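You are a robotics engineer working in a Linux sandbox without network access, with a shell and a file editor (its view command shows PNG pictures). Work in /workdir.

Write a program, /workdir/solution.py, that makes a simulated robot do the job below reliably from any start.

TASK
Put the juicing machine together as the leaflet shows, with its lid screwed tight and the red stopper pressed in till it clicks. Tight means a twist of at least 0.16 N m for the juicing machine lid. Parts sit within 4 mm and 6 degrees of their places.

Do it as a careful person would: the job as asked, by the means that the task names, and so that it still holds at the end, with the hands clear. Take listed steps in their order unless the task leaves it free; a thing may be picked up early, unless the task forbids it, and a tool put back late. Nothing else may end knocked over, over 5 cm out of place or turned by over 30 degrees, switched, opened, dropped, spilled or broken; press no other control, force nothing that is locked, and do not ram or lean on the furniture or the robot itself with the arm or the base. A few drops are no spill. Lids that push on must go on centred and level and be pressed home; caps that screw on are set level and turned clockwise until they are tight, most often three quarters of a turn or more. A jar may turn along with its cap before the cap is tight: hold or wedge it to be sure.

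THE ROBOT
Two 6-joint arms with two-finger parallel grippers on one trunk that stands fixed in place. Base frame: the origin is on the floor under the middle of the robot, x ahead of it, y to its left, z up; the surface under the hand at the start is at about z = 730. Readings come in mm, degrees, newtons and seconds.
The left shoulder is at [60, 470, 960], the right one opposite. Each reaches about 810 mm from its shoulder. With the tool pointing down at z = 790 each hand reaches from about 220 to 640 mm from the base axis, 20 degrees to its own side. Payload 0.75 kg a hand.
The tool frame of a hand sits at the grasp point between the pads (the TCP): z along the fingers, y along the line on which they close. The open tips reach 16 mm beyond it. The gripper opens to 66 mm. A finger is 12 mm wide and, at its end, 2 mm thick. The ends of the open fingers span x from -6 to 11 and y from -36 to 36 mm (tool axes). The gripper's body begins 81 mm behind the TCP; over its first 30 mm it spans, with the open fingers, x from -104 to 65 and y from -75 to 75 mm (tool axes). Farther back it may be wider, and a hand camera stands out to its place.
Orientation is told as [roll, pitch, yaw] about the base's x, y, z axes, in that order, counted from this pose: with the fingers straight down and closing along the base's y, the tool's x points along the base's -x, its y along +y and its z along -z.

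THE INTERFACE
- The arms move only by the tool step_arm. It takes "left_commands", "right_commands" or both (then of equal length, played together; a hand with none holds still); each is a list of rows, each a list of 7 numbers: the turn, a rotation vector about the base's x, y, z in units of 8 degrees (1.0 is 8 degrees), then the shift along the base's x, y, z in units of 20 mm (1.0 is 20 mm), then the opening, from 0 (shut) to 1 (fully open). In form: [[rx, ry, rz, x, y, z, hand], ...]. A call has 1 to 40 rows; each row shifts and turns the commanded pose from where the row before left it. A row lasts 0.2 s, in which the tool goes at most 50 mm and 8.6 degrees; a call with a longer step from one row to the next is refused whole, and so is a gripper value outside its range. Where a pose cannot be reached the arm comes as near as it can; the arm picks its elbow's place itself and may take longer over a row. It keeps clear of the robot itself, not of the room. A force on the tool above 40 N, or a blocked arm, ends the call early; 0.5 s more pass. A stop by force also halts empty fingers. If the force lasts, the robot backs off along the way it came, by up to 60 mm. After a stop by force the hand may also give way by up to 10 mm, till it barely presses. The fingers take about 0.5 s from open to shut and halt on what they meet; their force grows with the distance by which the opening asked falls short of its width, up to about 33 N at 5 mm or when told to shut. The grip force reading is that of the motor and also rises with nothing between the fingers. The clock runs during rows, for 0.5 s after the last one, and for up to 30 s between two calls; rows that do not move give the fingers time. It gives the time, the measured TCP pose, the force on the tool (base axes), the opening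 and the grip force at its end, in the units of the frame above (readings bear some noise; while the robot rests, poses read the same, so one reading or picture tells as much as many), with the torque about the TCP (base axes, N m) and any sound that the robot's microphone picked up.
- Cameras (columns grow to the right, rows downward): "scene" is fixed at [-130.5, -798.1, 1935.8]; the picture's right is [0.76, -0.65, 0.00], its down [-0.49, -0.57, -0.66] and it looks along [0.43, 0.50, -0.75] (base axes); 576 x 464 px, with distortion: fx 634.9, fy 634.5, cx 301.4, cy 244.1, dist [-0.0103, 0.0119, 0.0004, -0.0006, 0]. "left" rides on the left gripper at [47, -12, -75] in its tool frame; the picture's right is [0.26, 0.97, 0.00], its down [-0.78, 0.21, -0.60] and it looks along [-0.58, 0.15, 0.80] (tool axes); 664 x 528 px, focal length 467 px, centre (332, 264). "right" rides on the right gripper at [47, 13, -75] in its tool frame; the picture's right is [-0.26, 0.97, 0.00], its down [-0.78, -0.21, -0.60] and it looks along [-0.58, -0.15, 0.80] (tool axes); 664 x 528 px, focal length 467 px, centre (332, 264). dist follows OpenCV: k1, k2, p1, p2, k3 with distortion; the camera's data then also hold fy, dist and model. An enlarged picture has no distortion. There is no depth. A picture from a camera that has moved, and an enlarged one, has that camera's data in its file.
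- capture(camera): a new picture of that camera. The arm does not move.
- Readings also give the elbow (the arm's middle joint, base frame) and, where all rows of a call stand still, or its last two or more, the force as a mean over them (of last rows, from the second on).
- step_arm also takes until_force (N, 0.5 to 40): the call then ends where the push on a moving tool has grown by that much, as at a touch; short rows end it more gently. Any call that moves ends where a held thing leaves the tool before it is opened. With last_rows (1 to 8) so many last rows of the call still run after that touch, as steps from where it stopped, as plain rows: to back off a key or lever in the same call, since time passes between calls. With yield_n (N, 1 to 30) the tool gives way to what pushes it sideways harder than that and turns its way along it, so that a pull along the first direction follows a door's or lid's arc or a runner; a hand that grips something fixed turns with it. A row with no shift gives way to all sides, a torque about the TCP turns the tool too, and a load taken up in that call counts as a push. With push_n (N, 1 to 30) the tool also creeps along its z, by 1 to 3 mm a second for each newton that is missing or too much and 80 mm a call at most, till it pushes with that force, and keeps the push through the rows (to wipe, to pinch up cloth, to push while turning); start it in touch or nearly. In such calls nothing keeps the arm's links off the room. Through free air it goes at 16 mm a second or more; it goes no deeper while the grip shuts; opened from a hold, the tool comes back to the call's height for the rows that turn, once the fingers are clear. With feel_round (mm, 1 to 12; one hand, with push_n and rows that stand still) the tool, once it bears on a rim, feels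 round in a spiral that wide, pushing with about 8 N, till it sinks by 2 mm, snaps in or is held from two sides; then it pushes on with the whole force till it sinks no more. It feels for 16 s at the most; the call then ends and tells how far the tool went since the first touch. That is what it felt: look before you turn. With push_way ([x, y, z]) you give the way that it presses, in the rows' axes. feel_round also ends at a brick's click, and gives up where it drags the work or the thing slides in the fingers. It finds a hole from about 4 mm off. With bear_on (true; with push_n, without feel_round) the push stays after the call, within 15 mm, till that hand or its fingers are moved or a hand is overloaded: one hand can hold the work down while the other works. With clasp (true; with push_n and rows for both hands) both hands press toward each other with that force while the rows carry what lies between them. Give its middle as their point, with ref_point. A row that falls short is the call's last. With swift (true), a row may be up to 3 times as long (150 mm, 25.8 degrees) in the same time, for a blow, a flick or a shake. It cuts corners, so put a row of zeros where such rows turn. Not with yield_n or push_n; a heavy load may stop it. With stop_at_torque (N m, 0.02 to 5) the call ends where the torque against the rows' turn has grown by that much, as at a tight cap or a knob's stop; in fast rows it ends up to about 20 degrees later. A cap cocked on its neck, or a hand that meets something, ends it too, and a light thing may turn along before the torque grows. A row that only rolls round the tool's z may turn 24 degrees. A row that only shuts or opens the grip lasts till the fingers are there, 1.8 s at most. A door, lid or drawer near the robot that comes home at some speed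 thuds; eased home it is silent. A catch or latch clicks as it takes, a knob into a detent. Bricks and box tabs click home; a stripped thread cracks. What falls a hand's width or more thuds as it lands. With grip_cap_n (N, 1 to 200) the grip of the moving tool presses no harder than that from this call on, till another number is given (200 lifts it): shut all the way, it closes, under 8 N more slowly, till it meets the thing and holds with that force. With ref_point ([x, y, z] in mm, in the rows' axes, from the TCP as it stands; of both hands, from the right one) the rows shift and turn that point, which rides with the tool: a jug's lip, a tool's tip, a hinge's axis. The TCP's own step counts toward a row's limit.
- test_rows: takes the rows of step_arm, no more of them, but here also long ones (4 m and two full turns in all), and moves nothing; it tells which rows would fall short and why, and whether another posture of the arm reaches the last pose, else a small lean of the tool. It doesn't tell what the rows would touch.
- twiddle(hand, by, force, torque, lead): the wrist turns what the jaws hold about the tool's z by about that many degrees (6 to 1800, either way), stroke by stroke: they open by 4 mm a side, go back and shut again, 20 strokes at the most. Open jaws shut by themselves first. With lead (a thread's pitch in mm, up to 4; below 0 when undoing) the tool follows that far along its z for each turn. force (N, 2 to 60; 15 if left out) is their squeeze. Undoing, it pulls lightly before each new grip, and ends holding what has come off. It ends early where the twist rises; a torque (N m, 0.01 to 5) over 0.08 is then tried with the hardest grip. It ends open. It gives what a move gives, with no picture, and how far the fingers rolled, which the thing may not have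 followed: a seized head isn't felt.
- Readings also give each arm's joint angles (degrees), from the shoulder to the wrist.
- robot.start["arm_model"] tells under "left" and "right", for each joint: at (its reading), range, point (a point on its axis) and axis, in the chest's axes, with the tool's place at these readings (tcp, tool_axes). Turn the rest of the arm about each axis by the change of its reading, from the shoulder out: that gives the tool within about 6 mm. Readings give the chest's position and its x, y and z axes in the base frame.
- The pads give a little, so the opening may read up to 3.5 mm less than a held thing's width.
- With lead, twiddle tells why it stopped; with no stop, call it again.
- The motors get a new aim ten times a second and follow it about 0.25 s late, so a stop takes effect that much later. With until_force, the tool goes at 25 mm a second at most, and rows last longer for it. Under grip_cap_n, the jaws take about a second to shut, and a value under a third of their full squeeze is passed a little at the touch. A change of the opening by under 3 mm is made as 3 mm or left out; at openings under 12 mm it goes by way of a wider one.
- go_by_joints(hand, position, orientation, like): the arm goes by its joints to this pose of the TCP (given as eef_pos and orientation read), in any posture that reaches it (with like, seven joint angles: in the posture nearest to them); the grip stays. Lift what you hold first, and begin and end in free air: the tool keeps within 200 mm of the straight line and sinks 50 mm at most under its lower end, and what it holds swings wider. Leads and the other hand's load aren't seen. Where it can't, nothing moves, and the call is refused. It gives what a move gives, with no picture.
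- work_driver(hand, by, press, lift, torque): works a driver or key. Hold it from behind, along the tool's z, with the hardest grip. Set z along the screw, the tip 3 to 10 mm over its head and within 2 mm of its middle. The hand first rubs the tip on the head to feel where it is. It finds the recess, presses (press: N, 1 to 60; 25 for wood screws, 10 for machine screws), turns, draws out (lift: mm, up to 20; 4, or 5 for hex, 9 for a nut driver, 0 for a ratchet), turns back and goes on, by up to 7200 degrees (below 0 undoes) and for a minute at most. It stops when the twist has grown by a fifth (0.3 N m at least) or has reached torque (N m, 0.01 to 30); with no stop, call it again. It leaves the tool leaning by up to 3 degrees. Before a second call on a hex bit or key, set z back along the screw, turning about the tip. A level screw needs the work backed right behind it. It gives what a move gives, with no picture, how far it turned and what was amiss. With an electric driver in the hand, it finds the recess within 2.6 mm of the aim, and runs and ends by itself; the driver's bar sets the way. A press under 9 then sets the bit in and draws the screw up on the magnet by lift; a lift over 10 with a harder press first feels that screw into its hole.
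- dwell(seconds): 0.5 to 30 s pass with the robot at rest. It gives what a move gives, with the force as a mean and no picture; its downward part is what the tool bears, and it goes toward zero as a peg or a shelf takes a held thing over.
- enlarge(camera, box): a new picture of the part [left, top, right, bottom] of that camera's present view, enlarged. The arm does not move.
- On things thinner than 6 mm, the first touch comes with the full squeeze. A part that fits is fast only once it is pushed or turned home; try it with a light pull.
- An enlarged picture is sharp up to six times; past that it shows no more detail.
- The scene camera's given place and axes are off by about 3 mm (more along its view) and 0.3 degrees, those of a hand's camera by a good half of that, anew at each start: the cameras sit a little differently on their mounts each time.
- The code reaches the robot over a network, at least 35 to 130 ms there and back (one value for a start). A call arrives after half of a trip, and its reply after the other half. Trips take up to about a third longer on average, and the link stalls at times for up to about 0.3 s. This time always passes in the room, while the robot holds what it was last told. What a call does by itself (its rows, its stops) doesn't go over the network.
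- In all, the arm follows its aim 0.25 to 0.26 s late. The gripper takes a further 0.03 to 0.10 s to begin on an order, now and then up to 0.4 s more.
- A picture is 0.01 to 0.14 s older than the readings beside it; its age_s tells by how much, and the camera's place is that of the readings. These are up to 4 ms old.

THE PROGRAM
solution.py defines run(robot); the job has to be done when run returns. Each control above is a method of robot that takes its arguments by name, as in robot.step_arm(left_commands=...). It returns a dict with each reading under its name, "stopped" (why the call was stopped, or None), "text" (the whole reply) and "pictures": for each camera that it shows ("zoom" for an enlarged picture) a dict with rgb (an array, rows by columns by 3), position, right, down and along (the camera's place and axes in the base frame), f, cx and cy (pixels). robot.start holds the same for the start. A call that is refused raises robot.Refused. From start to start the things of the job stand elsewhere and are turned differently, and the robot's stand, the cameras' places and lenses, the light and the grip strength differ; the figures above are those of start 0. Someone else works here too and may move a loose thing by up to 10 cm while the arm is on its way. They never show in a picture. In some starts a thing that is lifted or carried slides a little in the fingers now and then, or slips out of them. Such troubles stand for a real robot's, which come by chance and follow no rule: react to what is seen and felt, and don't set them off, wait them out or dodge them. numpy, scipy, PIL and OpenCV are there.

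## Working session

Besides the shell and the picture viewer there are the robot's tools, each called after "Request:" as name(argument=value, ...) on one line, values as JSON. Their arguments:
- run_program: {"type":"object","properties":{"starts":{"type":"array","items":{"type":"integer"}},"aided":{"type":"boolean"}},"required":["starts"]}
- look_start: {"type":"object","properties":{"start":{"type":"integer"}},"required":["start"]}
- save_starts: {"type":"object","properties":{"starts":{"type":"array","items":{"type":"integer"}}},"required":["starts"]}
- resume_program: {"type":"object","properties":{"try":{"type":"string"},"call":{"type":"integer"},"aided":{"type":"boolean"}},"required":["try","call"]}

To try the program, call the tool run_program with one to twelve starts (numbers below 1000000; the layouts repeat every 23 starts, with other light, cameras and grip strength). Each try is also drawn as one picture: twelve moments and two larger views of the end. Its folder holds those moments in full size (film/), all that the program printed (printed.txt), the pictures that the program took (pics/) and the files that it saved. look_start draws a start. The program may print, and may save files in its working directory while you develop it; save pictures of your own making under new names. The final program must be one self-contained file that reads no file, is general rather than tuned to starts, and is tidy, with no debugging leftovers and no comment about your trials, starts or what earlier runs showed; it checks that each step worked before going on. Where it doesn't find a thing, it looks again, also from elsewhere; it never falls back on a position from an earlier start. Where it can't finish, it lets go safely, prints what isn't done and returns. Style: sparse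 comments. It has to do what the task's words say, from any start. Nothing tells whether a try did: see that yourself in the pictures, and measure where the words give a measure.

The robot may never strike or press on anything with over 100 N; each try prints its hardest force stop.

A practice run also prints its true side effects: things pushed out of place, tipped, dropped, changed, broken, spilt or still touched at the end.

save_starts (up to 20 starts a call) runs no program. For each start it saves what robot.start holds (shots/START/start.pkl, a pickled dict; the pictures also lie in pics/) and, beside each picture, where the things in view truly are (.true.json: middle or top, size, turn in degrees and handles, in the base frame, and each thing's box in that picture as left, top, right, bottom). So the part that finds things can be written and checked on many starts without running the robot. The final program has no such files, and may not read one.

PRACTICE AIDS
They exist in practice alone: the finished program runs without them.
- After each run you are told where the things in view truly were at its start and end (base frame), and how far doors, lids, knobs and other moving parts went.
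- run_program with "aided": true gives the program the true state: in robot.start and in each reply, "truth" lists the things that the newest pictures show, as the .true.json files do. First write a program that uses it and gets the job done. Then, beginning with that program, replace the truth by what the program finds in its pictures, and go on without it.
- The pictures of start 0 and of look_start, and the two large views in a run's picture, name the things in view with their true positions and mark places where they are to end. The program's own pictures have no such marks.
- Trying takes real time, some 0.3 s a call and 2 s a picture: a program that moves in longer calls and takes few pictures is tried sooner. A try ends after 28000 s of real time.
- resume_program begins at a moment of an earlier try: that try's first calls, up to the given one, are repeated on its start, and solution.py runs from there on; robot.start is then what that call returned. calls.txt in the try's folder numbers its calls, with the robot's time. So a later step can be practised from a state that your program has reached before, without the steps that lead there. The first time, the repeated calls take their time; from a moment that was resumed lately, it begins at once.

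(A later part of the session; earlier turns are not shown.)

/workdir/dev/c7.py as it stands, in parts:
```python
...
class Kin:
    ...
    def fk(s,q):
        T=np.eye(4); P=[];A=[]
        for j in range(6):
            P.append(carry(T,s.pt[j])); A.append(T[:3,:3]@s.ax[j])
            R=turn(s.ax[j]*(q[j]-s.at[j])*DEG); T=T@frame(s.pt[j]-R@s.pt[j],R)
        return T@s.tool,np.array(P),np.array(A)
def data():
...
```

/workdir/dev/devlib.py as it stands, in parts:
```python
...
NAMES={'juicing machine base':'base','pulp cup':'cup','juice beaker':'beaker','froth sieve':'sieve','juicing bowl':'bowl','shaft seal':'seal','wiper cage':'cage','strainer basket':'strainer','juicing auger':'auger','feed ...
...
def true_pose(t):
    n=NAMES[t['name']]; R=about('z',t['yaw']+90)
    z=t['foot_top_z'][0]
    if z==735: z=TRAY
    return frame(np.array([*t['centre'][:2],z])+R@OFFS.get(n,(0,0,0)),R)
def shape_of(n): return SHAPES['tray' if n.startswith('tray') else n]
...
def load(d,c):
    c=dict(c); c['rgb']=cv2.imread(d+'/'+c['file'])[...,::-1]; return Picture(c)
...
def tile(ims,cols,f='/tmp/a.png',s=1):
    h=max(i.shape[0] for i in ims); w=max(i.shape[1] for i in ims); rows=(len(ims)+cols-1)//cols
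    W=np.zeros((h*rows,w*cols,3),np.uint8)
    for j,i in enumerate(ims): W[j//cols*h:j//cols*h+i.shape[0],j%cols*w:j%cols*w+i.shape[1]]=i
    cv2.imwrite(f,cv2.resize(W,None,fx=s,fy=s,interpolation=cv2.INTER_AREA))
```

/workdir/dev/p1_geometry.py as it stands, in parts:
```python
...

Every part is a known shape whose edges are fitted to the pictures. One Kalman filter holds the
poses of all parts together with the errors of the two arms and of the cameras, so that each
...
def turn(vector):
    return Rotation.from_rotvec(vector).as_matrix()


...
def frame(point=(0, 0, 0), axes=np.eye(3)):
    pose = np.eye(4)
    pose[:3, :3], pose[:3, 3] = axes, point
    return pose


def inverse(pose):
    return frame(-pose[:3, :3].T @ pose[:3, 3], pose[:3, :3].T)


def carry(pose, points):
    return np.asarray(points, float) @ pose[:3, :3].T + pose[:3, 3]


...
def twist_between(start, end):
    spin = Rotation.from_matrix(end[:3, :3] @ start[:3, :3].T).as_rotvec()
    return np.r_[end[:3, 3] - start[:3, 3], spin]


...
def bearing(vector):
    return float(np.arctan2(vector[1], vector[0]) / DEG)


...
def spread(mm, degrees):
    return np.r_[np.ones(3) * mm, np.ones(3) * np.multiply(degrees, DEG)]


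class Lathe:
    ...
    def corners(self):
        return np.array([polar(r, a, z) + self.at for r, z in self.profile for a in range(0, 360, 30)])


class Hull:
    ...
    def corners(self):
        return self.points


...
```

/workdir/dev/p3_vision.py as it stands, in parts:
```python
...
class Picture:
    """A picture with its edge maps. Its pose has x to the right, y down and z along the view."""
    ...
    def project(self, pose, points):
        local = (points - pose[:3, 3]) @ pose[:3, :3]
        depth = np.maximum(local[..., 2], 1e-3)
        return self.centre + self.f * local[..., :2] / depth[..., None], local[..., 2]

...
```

View /tmp/a.png

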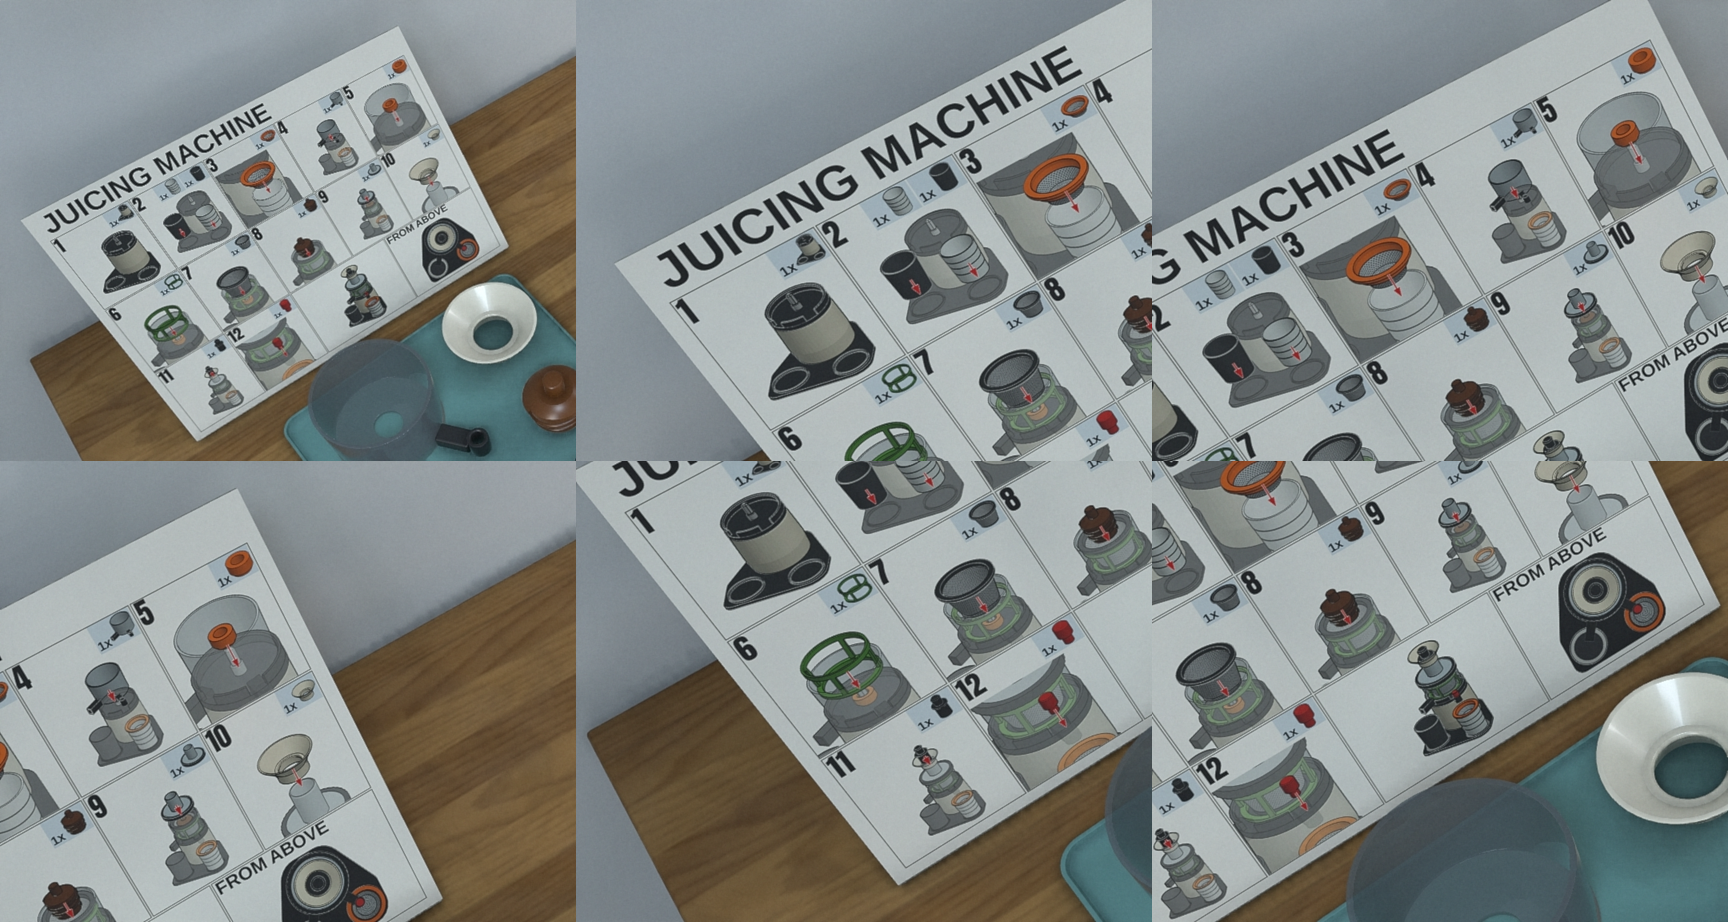

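View /tmp/b.png

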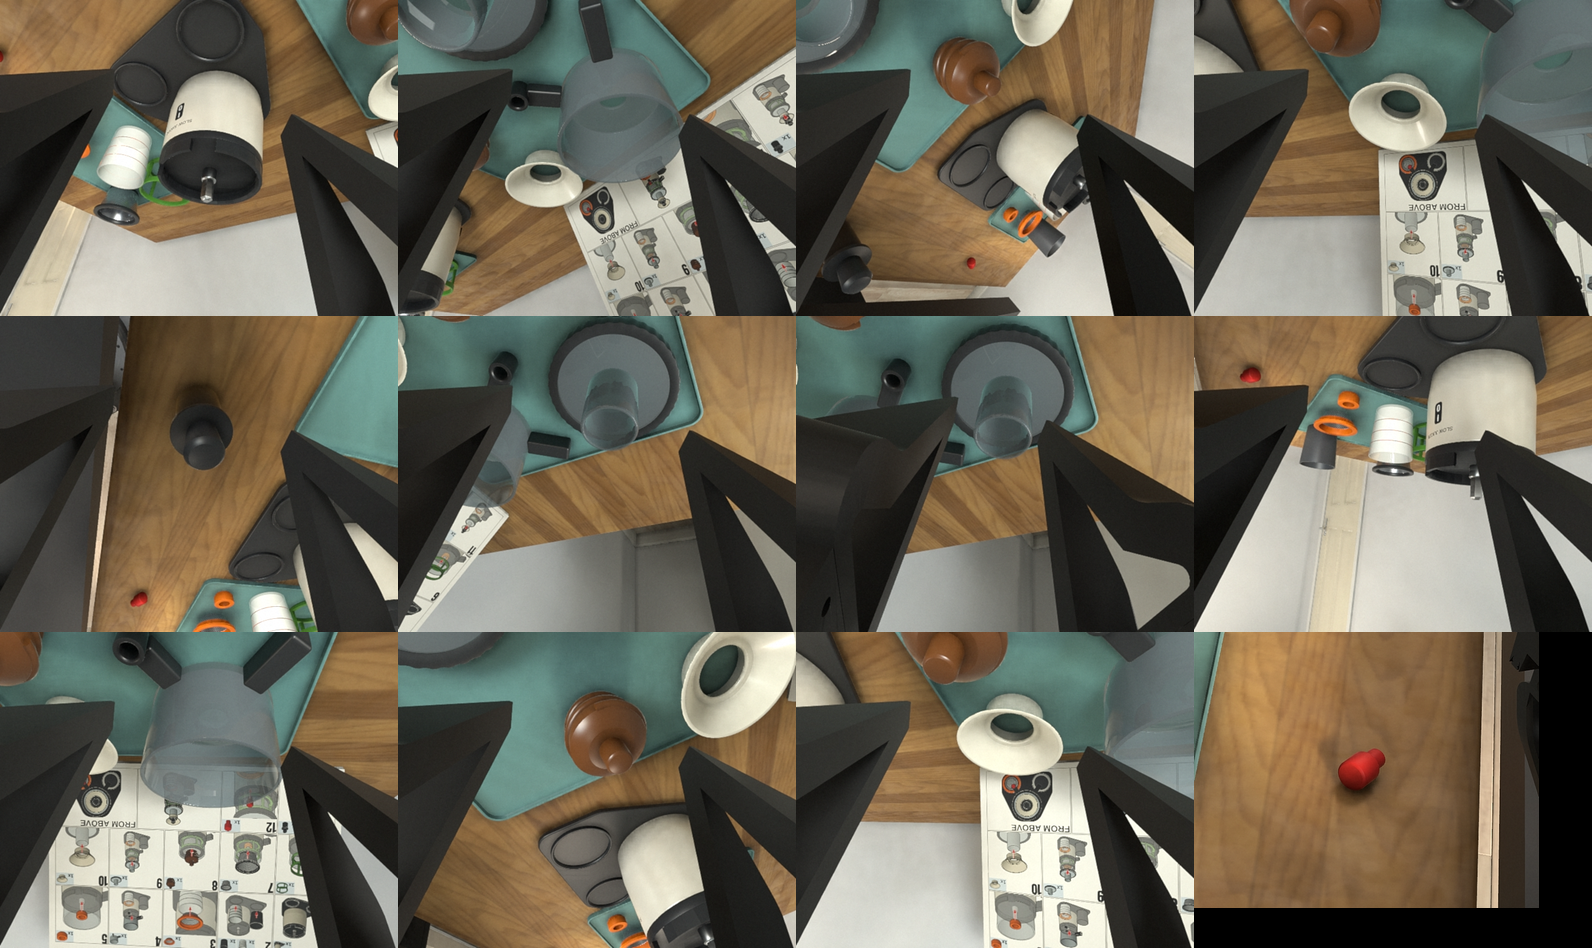

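```bash
cd /workdir/dev; cat > l1.py <<'E'
from devlib import *
import json
ims=[]
for n in range(23):
    st=pickle.load(open('../shots/%d/start.pkl'%n,'rb'))
    T={}
    for c in ('scene','left','right'):
        j=json.load(open('../shots/%d/pics/000_%s.true.json'%(n,c)))
        for t in (j['things'] if isinstance(j,dict) else j):
            if t['name'] in NAMES: T[NAMES[t['name']]]=t
    pic=Picture(st['pictures']['scene'])
    s=2.5
    Y,X=np.meshgrid(np.arange(620,-620,-s),np.arange(800,100,-s))
    u,_=pic.project(pic.pose,np.stack([X,Y,0*X+730],-1)); u=u.astype(np.float32)
    im=cv2.remap(pic.rgb[...,::-1],u[...,0],u[...,1],cv2.INTER_LINEAR); im=(255*(im/255.)**.7).astype(np.uint8)
    px=lambda p:(int((620-p[1])/s),int((800-p[0])/s))
    for k,t in T.items():
        P=true_pose(t); sh=shape_of(k)
        if k=='base' or k.startswith('tray'):
            h=cv2.convexHull(np.array([px(p) for p in carry(P,sh.solids[0].corners())])); cv2.polylines(im,[h],True,(255,255,0),1)
        else: cv2.circle(im,px(P[:3,3]),int((64 if k=='bowl' else sh.radius)/s),(0,255,255),1)
    cv2.line(im,px((200,620)),px((200,-620)),(0,0,255),1)
    b=true_pose(T['base'])
    cv2.putText(im,'%d'%n,(5,20),0,.7,(255,255,255),2)
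    print(n,len(T),'base',b[:3,3].round(),round(bearing(b[:,0])),'gap',[round(x) for x in (carry(true_pose(T['trayR']),SHAPES['tray'].corners)[:,1].max(),carry(true_pose(T['trayL']),SHAPES['tray'].corners)[:,1].min())],'trayx',[round(carry(true_pose(T[k]),SHAPES['tray'].corners)[:,0].min()) for k in('trayR','trayL')],
      {k:t['centre'][:2] for k,t in T.items() if t['foot_top_z'][0]<733 and k not in('base','trayL','trayR')})
    ims.append(im)
tile(ims,4,s=1)
E
python3 l1.py
```

```text
Traceback (most recent call last):
  File "/workdir/dev/l1.py", line 25, in <module>
    print(n,len(T),'base',b[:3,3].round(),round(bearing(b[:,0])),'gap',[round(x) for x in (carry(true_pose(T['trayR']),SHAPES['tray'].corners)[:,1].max(),carry(true_pose(T['trayL']),SHAPES['tray'].corners)[:,1].min())],'trayx',[round(carry(true_pose(T[k]),SHAPES['tray'].corners)[:,0].min()) for k in('trayR','trayL')],
                                                                                                                                                                          ~^^^^^^^^^
KeyError: 'trayL'
```

View /tmp/a.png

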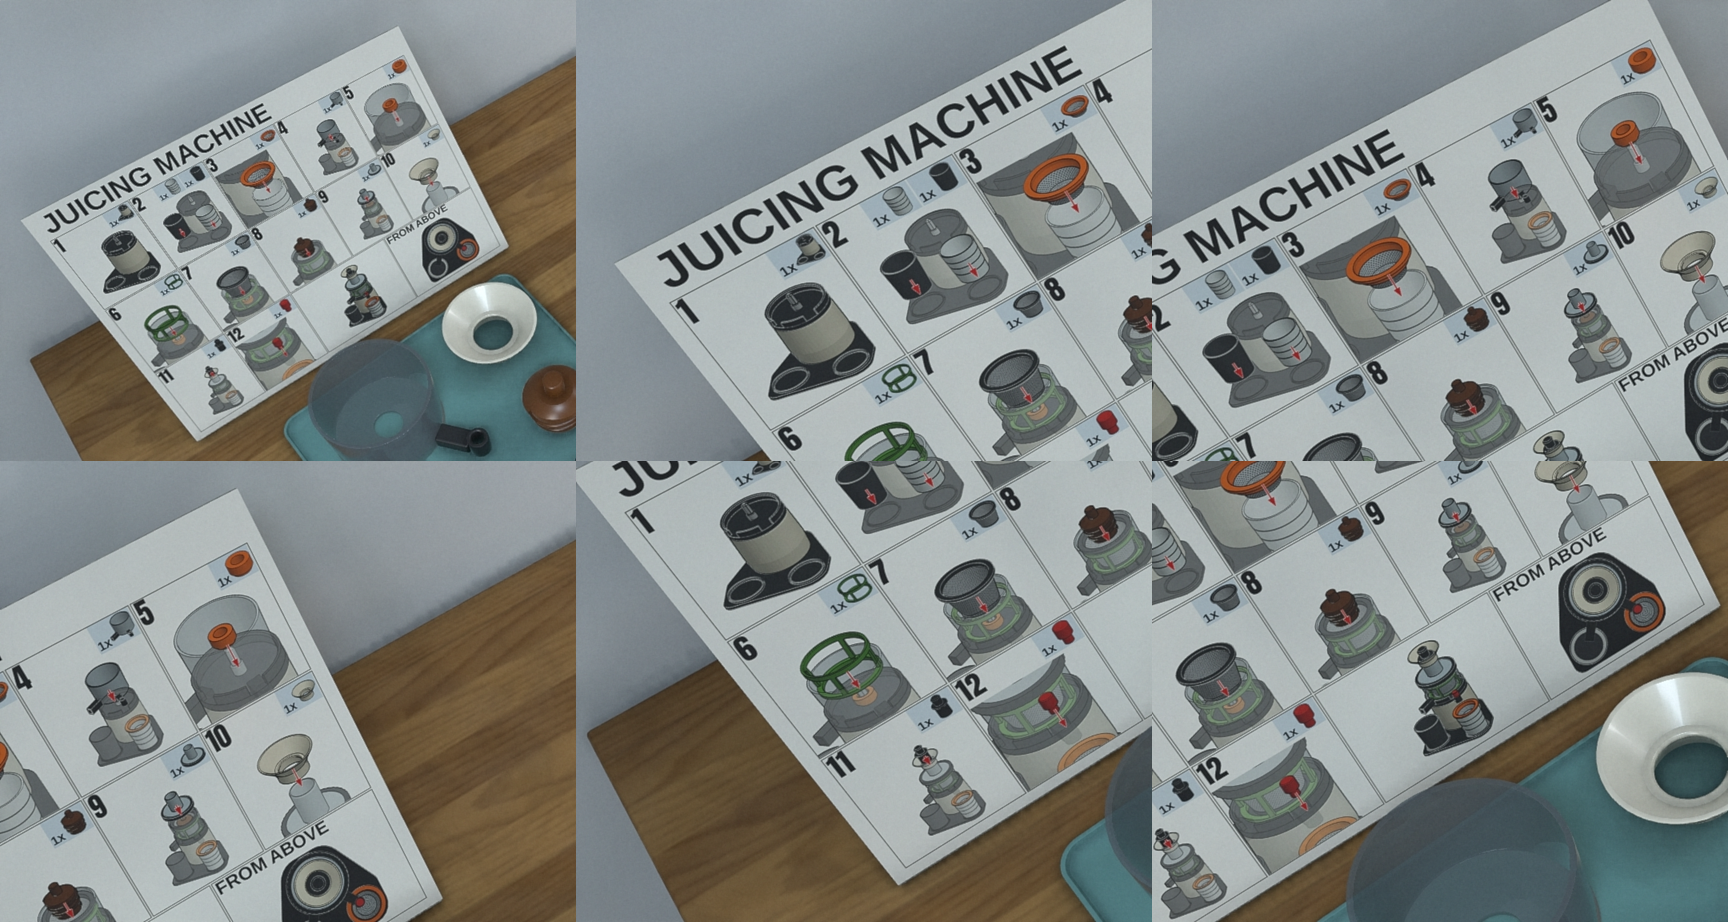

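```bash
cd /workdir/dev; python3 - <<'E'
s=open('l1.py').read()
i=s.index("    print(n,len(T)"); j=s.index("    ims.append")
s=s[:i]+"""    C={k:carry(true_pose(T[k]),SHAPES['tray'].corners) for k in ('trayL','trayR') if k in T}
    print(n,len(T),'base',b[:3,3].round(),round(bearing(b[:,0])),{k:(round(c[:,0].min()),round(c[:,1].max() if k=='trayR' else c[:,1].min())) for k,c in C.items()},
      {k:t['centre'][:2] for k,t in T.items() if t['foot_top_z'][0]<733 and k not in('base','trayL','trayR')})
"""+s[j:]
open('l1.py','w').write(s)
E
python3 l1.py
```

```text
0 14 base [521.  -1. 730.] 6 {'trayR': (327, -168)} {'stopper': [255.0, -331.0]}
1 15 base [612.  56. 730.] 6 {'trayL': (360, 212), 'trayR': (380, -120)} {'seal': [267.0, -129.0], 'stopper': [371.0, -379.0]}
2 14 base [590.  97. 730.] -2 {'trayR': (353, -67)} {'seal': [297.0, -203.0], 'stopper': [293.0, -292.0]}
3 15 base [566. -61. 730.] 2 {'trayL': (307, 132), 'trayR': (320, -205)} {'seal': [252.0, -454.0], 'stopper': [269.0, -251.0]}
4 14 base [537.  50. 730.] 5 {'trayR': (372, -167)} {'seal': [260.0, -98.0]}
5 15 base [540.  58. 730.] 0 {'trayL': (347, 228), 'trayR': (370, -105)} {'stopper': [302.0, -183.0]}
6 15 base [558. -63. 730.] 2 {'trayL': (307, 124), 'trayR': (330, -214)} {'sieve': [276.0, -512.0], 'seal': [228.0, -327.0]}
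7 15 base [544.  46. 730.] 2 {'trayL': (349, 188), 'trayR': (364, -110)} {'sieve': [300.0, -164.0]}
8 15 base [523. -54. 730.] 3 {'trayL': (320, 105), 'trayR': (328, -202)} {'stopper': [267.0, -266.0]}
9 13 base [497. -38. 730.] 2 {} {'seal': [271.0, -305.0]}
10 15 base [511. -45. 730.] 7 {'trayL': (320, 105), 'trayR': (337, -206)} {'seal': [286.0, -245.0], 'stopper': [276.0, -322.0]}
11 14 base [546.  33. 730.] 0 {'trayR': (370, -105)} {'pusher': [257.0, 220.0], 'stopper': [260.0, -190.0]}
12 15 base [560.  52. 730.] 2 {'trayL': (354, 219), 'trayR': (379, -106)} {'seal': [271.0, -120.0]}
13 15 base [546. -56. 730.] 3 {'trayL': (302, 94), 'trayR': (323, -231)} {'seal': [253.0, -307.0]}
14 15 base [559.   1. 730.] -4 {'trayL': (320, 155), 'trayR': (320, -155)} {'seal': [266.0, -210.0]}
15 15 base [572. -46. 730.] 6 {'trayL': (355, 105), 'trayR': (366, -214)} {'stopper': [259.0, -383.0]}
16 14 base [535.  93. 730.] -4 {'trayR': (370, -55)} {'seal': [324.0, -214.0]}
17 15 base [531. -62. 730.] -3 {'trayL': (320, 105), 'trayR': (320, -205)} {'stopper': [313.0, -252.0]}
18 14 base [571.  57. 730.] 1 {'trayR': (383, -147)} {'seal': [290.0, -153.0]}
19 14 base [488.  10. 730.] 0 {'trayR': (329, -165)} {'seal': [264.0, -311.0], 'pusher': [247.0, 243.0]}
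20 15 base [487.  -8. 730.] 1 {'trayL': (312, 143), 'trayR': (319, -172)} {'seal': [264.0, -459.0]}
21 15 base [530.  -2. 730.] -3 {'trayL': (320, 155), 'trayR': (335, -155)} {'sieve': [262.0, -196.0]}
22 14 base [594. -44. 730.] 3 {'trayL': (370, 105)} {'sieve': [253.0, -323.0], 'stopper': [286.0, -441.0]}
```

View /tmp/a.png

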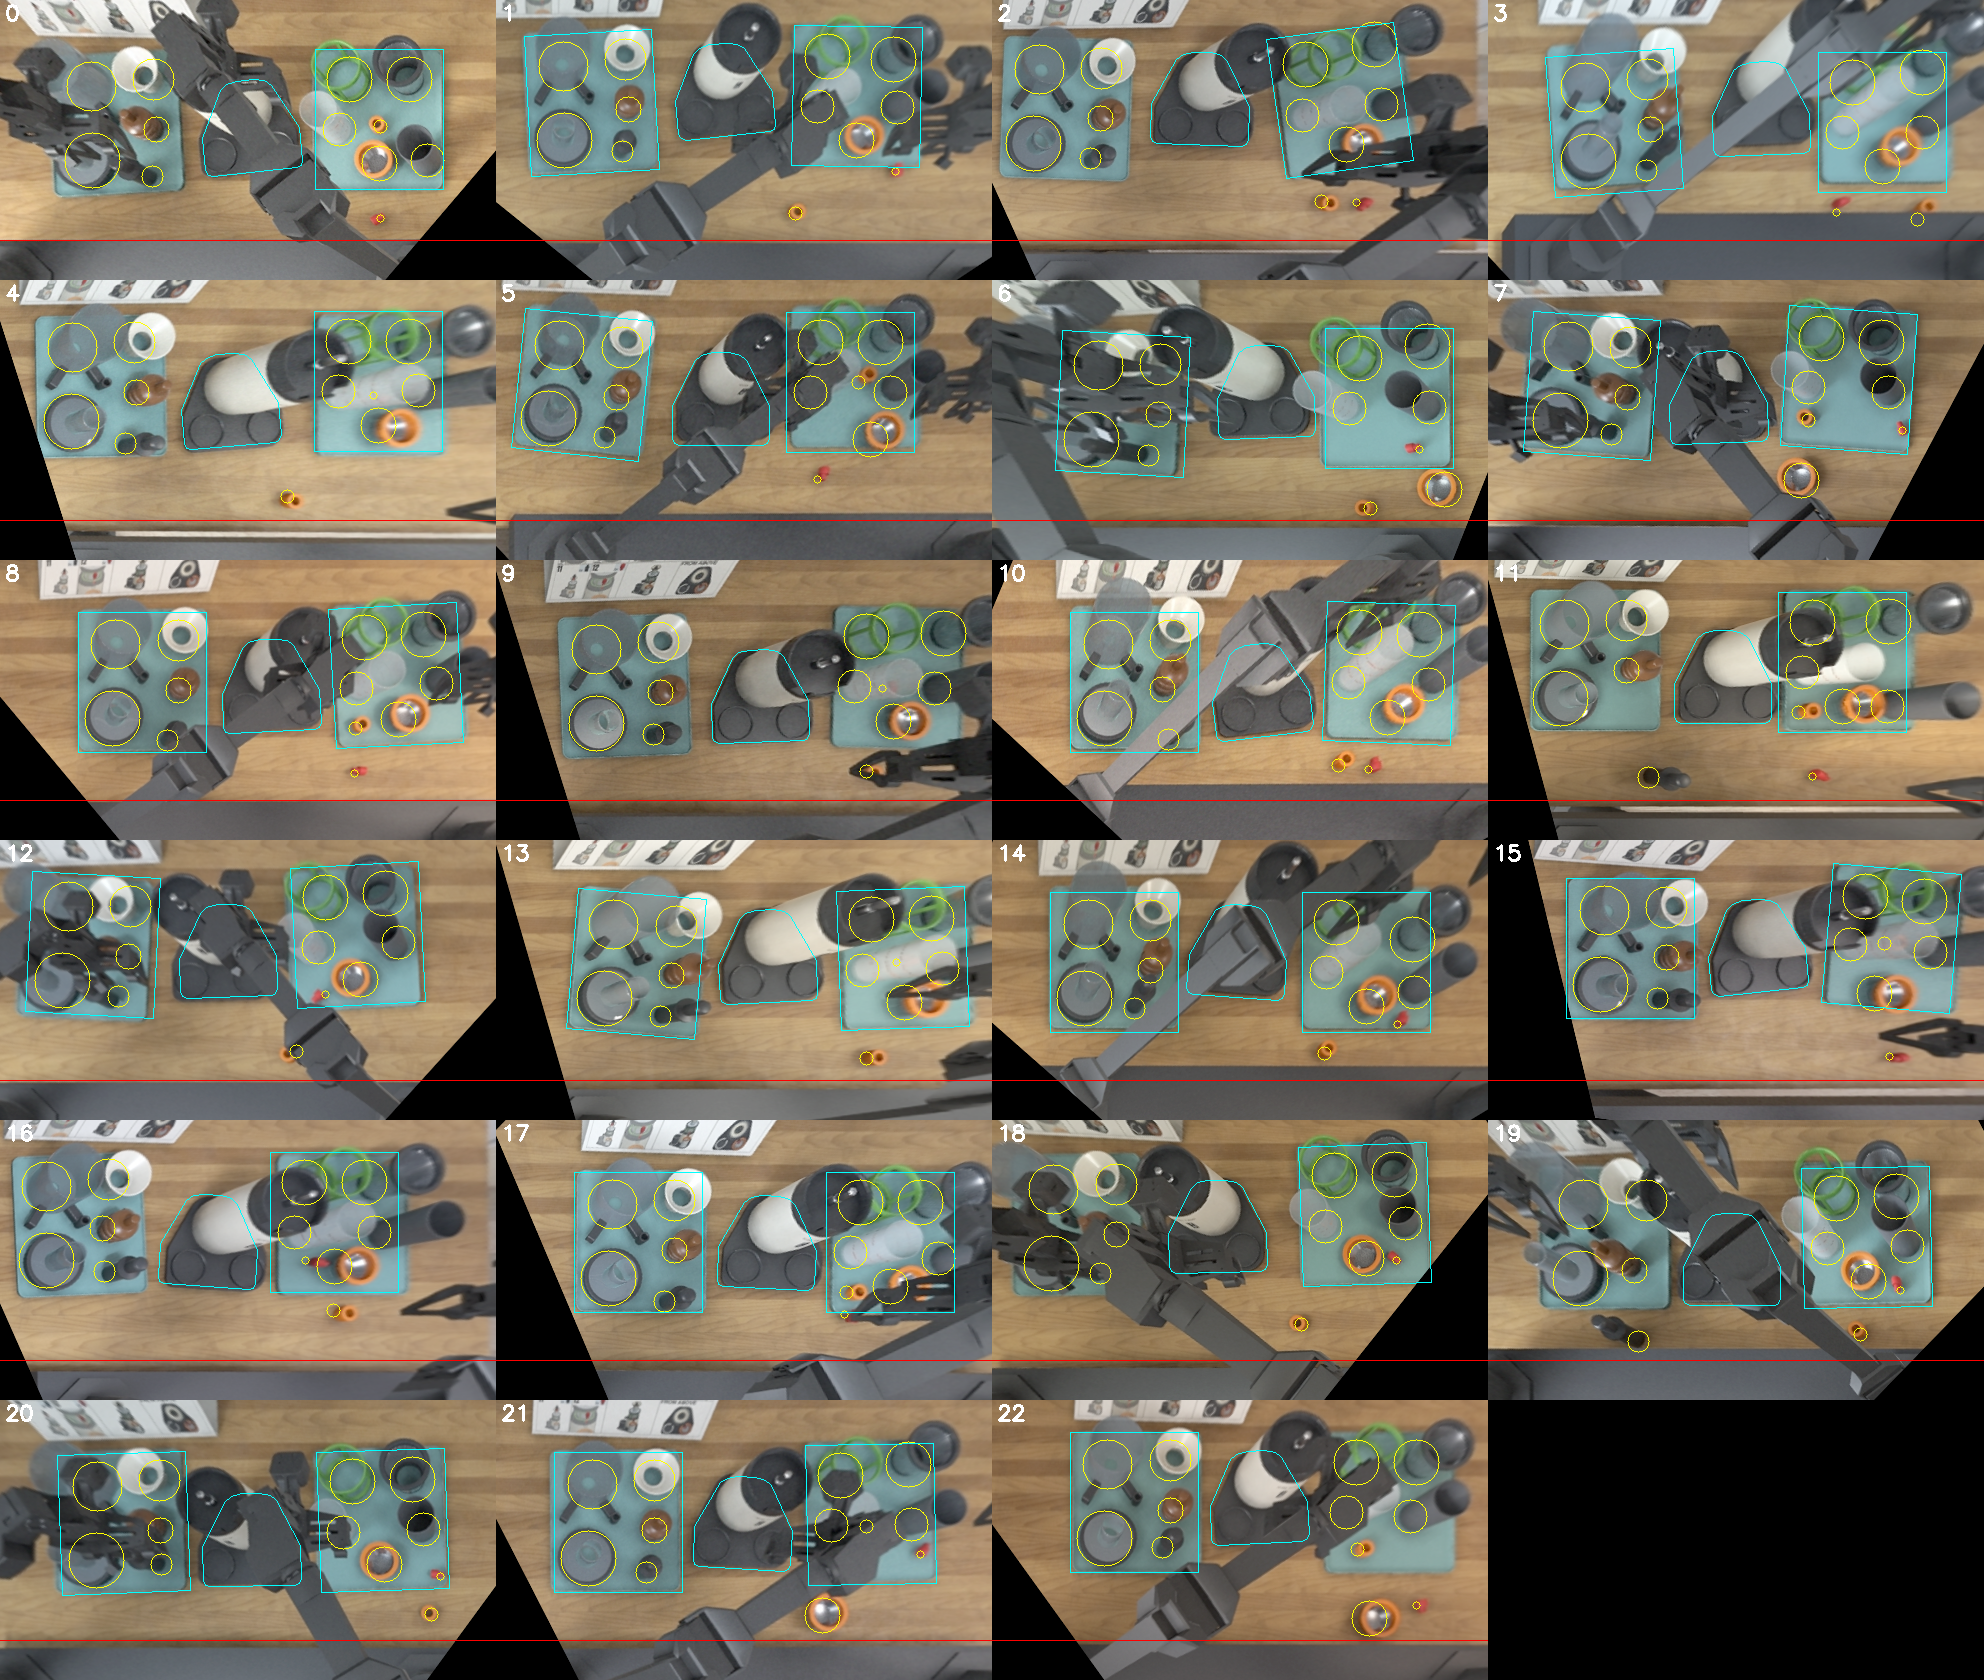

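```bash
cd /workdir/dev; cat > c8.py <<'E'
from c7 import *
for n in range(23):
    st=pickle.load(open('../shots/%d/start.pkl'%n,'rb')); m=st['arm_model']
    if n%4==0: print(n,st['chest position'],np.array(m['left']['point'])[[0,1]].ravel(),np.array(m['right']['point'])[[0,1]].ravel(),st['chest axes'][0])
for d,h,K,C in data():
    for c in C:
        T,P,A=K.fk(c['q']); c['T']=T
        com=[(P[1]+P[2])/2,(P[2]+P[4])/2,T[:3,3]-110*T[:3,2]]; w=[.8,.9,.8]
        first=[0,0,1,2,2,2]
        c['g']=np.array([sum(wi*np.cross(ci-P[j],[0,0,-9.8])@A[j] for ci,wi in list(zip(com,w))[first[j]:])/1000 for j in range(6)])
    for mode in ('plain','sag','gain','both'):
        def res(x):
            out=[]
            for c in C:
                dq=x[:6].copy()
                if mode in('sag','both'): dq[1:5]+=x[12:16]*c['g'][1:5]
                if mode in('gain','both'): dq+=x[16:22]*(c['q']-C[0]['q'])/100
                eye=K.fk(c['q']+dq)[0]@inverse(c['T'])@c['given']@frame(x[6:9],turn(x[9:12]*DEG))
                out.append(twist_between(eye,c['eye'])/spread(1,.2))
            return np.r_[np.ravel(out),x[6:9]/2,x[9:12]/.2,x[12:22]/2]
        r=least_squares(res,np.zeros(22),loss='soft_l1',max_nfev=8); e=r.fun[:-16].reshape(-1,6)*spread(1,.2)
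        print(d[-7:],h[0],mode,'res',np.median(abs(e[:,:3]),0)*1.48,np.median(abs(e[:,3:]),0)/DEG*1.48,'sag',r.x[12:16] if mode in('sag','both') else '',r.x[16:] if mode in('gain','both') else '',r.x[6:9])
E
time python3 c8.py
```

```text
0 [-0.1, 0.0, 959.9] [ 60. 470. -48.  60. 470.   0.] [  60.  -470.   -48.1   60.  -470.     0. ] [1.0, 0.0, 0.0]
4 [-0.1, 0.0, 959.9] [ 60. 470. -48.  60. 470.   0.] [  60.  -470.   -48.1   60.  -470.     0. ] [1.0, 0.0, 0.0]
8 [-0.1, -0.1, 959.9] [ 60.  470.  -48.1  60.  470.    0. ] [  60. -470.  -48.   60. -470.    0.] [1.0, 0.0004, 0.0]
12 [0.0, 0.1, 960.1] [ 60. 470. -48.  60. 470.   0.] [  60. -470.  -48.   60. -470.    0.] [1.0, 0.0, 0.0]
16 [-0.0, -0.1, 960.0] [ 60. 470. -48.  60. 470.   0.] [  60.  -470.   -48.1   60.  -470.     0. ] [1.0, 0.0004, 0.0]
20 [-0.1, 0.1, 960.1] [ 60.  470.  -48.1  60.  470.    0. ] [  60. -470.  -48.   60. -470.    0.] [1.0, 0.0, 0.0]
start11 l plain res [0.64 1.05 0.9 ] [0.17 0.12 0.07] sag   [-1.36  1.21 -2.69]
start11 l sag res [0.63 1.02 0.88] [0.14 0.1  0.09] sag [-0.01 -0.02 -0.25 -0.22]  [-1.41  1.5  -3.05]
start11 l gain res [0.77 1.24 0.87] [0.17 0.09 0.06] sag  [-0.03  0.25  0.19  0.04  0.13 -0.03] [-1.05  0.74 -1.77]
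start11 l both res [0.62 1.18 0.87] [0.16 0.1  0.07] sag [-0.   -0.07  0.04  0.19] [-0.09  0.16  0.16  0.16  0.32 -0.01] [-1.36  1.15 -2.56]
start11 r plain res [0.75 0.73 0.48] [0.08 0.13 0.1 ] sag   [-2.04  0.64  0.39]
start11 r sag res [0.73 0.71 0.53] [0.09 0.11 0.06] sag [-0.03  0.05 -0.8   0.39]  [-1.97  0.81  0.1 ]
start11 r gain res [0.74 0.65 0.52] [0.1  0.09 0.07] sag  [-0.03 -0.51 -0.21  0.57 -0.33 -0.02] [-2.01  0.91 -0.  ]
start11 r both res [0.71 0.7  0.47] [0.11 0.09 0.09] sag [-0.17  0.22  0.   -0.11] [-0.05  1.3  -0.11  0.55 -0.39 -0.02] [-2.03  0.94 -0.02]
start15 l plain res [0.99 1.16 1.23] [0.12 0.19 0.13] sag   [ 0.77 -0.23 -0.66]
start15 l sag res [0.89 1.18 1.18] [0.15 0.18 0.11] sag [-0.03 -0.12 -0.1   0.3 ]  [ 0.76 -0.33 -0.73]
start15 l gain res [0.9  1.26 1.1 ] [0.14 0.19 0.13] sag  [-0.01 -0.34  0.16  0.09  0.12  0.07] [ 0.75 -0.2  -0.73]
start15 l both res [0.87 1.18 1.12] [0.15 0.2  0.12] sag [ 0.02 -0.14 -0.13  0.46] [-0.05 -0.48  0.13  0.04  0.33  0.06] [ 0.74 -0.33 -0.8 ]
start15 r plain res [0.68 0.58 0.76] [0.11 0.09 0.09] sag   [ 1.54 -0.31  2.25]
start15 r sag res [1.04 0.95 1.33] [0.33 0.17 0.14] sag [ 0.04 -0.04 -0.03 -0.04]  [ 0.04 -0.02  0.11]
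start15 r gain res [0.68 0.55 0.7 ] [0.1  0.09 0.08] sag  [-0.08 -0.1  -0.02  0.09  0.05  0.01] [ 1.08 -0.24  1.97]
start15 r both res [0.99 0.78 1.28] [0.39 0.18 0.14] sag [ 0.04 -0.05 -0.02 -0.04] [-0.16 -0.07  0.05  0.14  0.06 -0.15] [ 0.04 -0.03  0.1 ]
start18 l plain res [1.2  1.81 1.39] [0.18 0.13 0.25] sag   [-0.38  0.56  4.56]
start18 l sag res [6.1  2.49 2.03] [0.71 0.39 0.52] sag [ 0.05 -0.16 -0.06  0.1 ]  [0.12 0.24 0.15]
start18 l gain res [1.16 1.55 0.91] [0.22 0.19 0.11] sag  [-0.69 -1.42 -0.16  0.62  0.41  0.11] [0.02 1.35 2.29]
start18 l both res [5.88 2.78 1.68] [0.68 0.48 0.62] sag [ 0.07 -0.2  -0.05  0.09] [-0.19 -0.3   0.2   0.07 -0.4  -0.06] [0.12 0.22 0.12]
start18 r plain res [1.   2.05 2.57] [0.65 0.29 0.76] sag   [-0.41  0.02  0.31]
start18 r sag res [1.26 2.03 2.22] [0.5  0.3  0.75] sag [ 0.06  0.06  0.   -0.15]  [-0.41  0.03  0.27]
start18 r gain res [1.21 2.05 2.21] [0.37 0.26 0.8 ] sag  [-0.07  0.14 -0.04 -0.08  0.38 -0.14] [-0.47  0.03  0.34]
start18 r both res [1.22 1.93 1.77] [0.39 0.26 0.8 ] sag [ 0.03  0.13  0.   -0.2 ] [-0.07  0.05 -0.04 -0.1   0.36 -0.13] [-0.48  0.07  0.35]
_start7 l plain res [0.69 1.51 0.7 ] [0.21 0.2  0.14] sag   [-1.27 -0.75 -2.8 ]
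_start7 l sag res [0.61 1.6  0.65] [0.18 0.22 0.14] sag [ 0.03 -0.06  0.84  0.32]  [-1.15 -0.86 -2.47]
_start7 l gain res [0.61 1.44 0.58] [0.16 0.22 0.12] sag  [ 0.45  0.3  -0.12 -0.52 -0.5   0.09] [-0.86 -0.82 -2.14]
_start7 l both res [0.72 1.4  0.62] [0.16 0.21 0.14] sag [ 0.01 -0.04  0.4  -0.08] [ 0.45  0.16 -0.14 -0.29 -0.52  0.09] [-0.83 -0.82 -2.13]
_start7 r plain res [1.13 1.7  1.27] [0.08 0.14 0.11] sag   [-0.36  0.29  0.6 ]
_start7 r sag res [2.86 1.64 1.39] [0.17 0.24 0.17] sag [ 0.05 -0.07 -0.05 -0.02]  [-0.13  0.07  0.13]
_start7 r gain res [1.13 1.45 1.02] [0.08 0.14 0.1 ] sag  [-0.57 -0.29 -0.08  0.26 -0.05 -0.09] [-0.32  0.26  0.49]
_start7 r both res [2.73 1.51 1.4 ] [0.15 0.22 0.12] sag [ 0.06 -0.09 -0.04 -0.02] [-0.15 -0.17  0.14  0.17 -0.04 -0.2 ] [-0.12  0.07  0.12]
real	0m40.373s
user	0m38.522s
sys	0m0.162s
```

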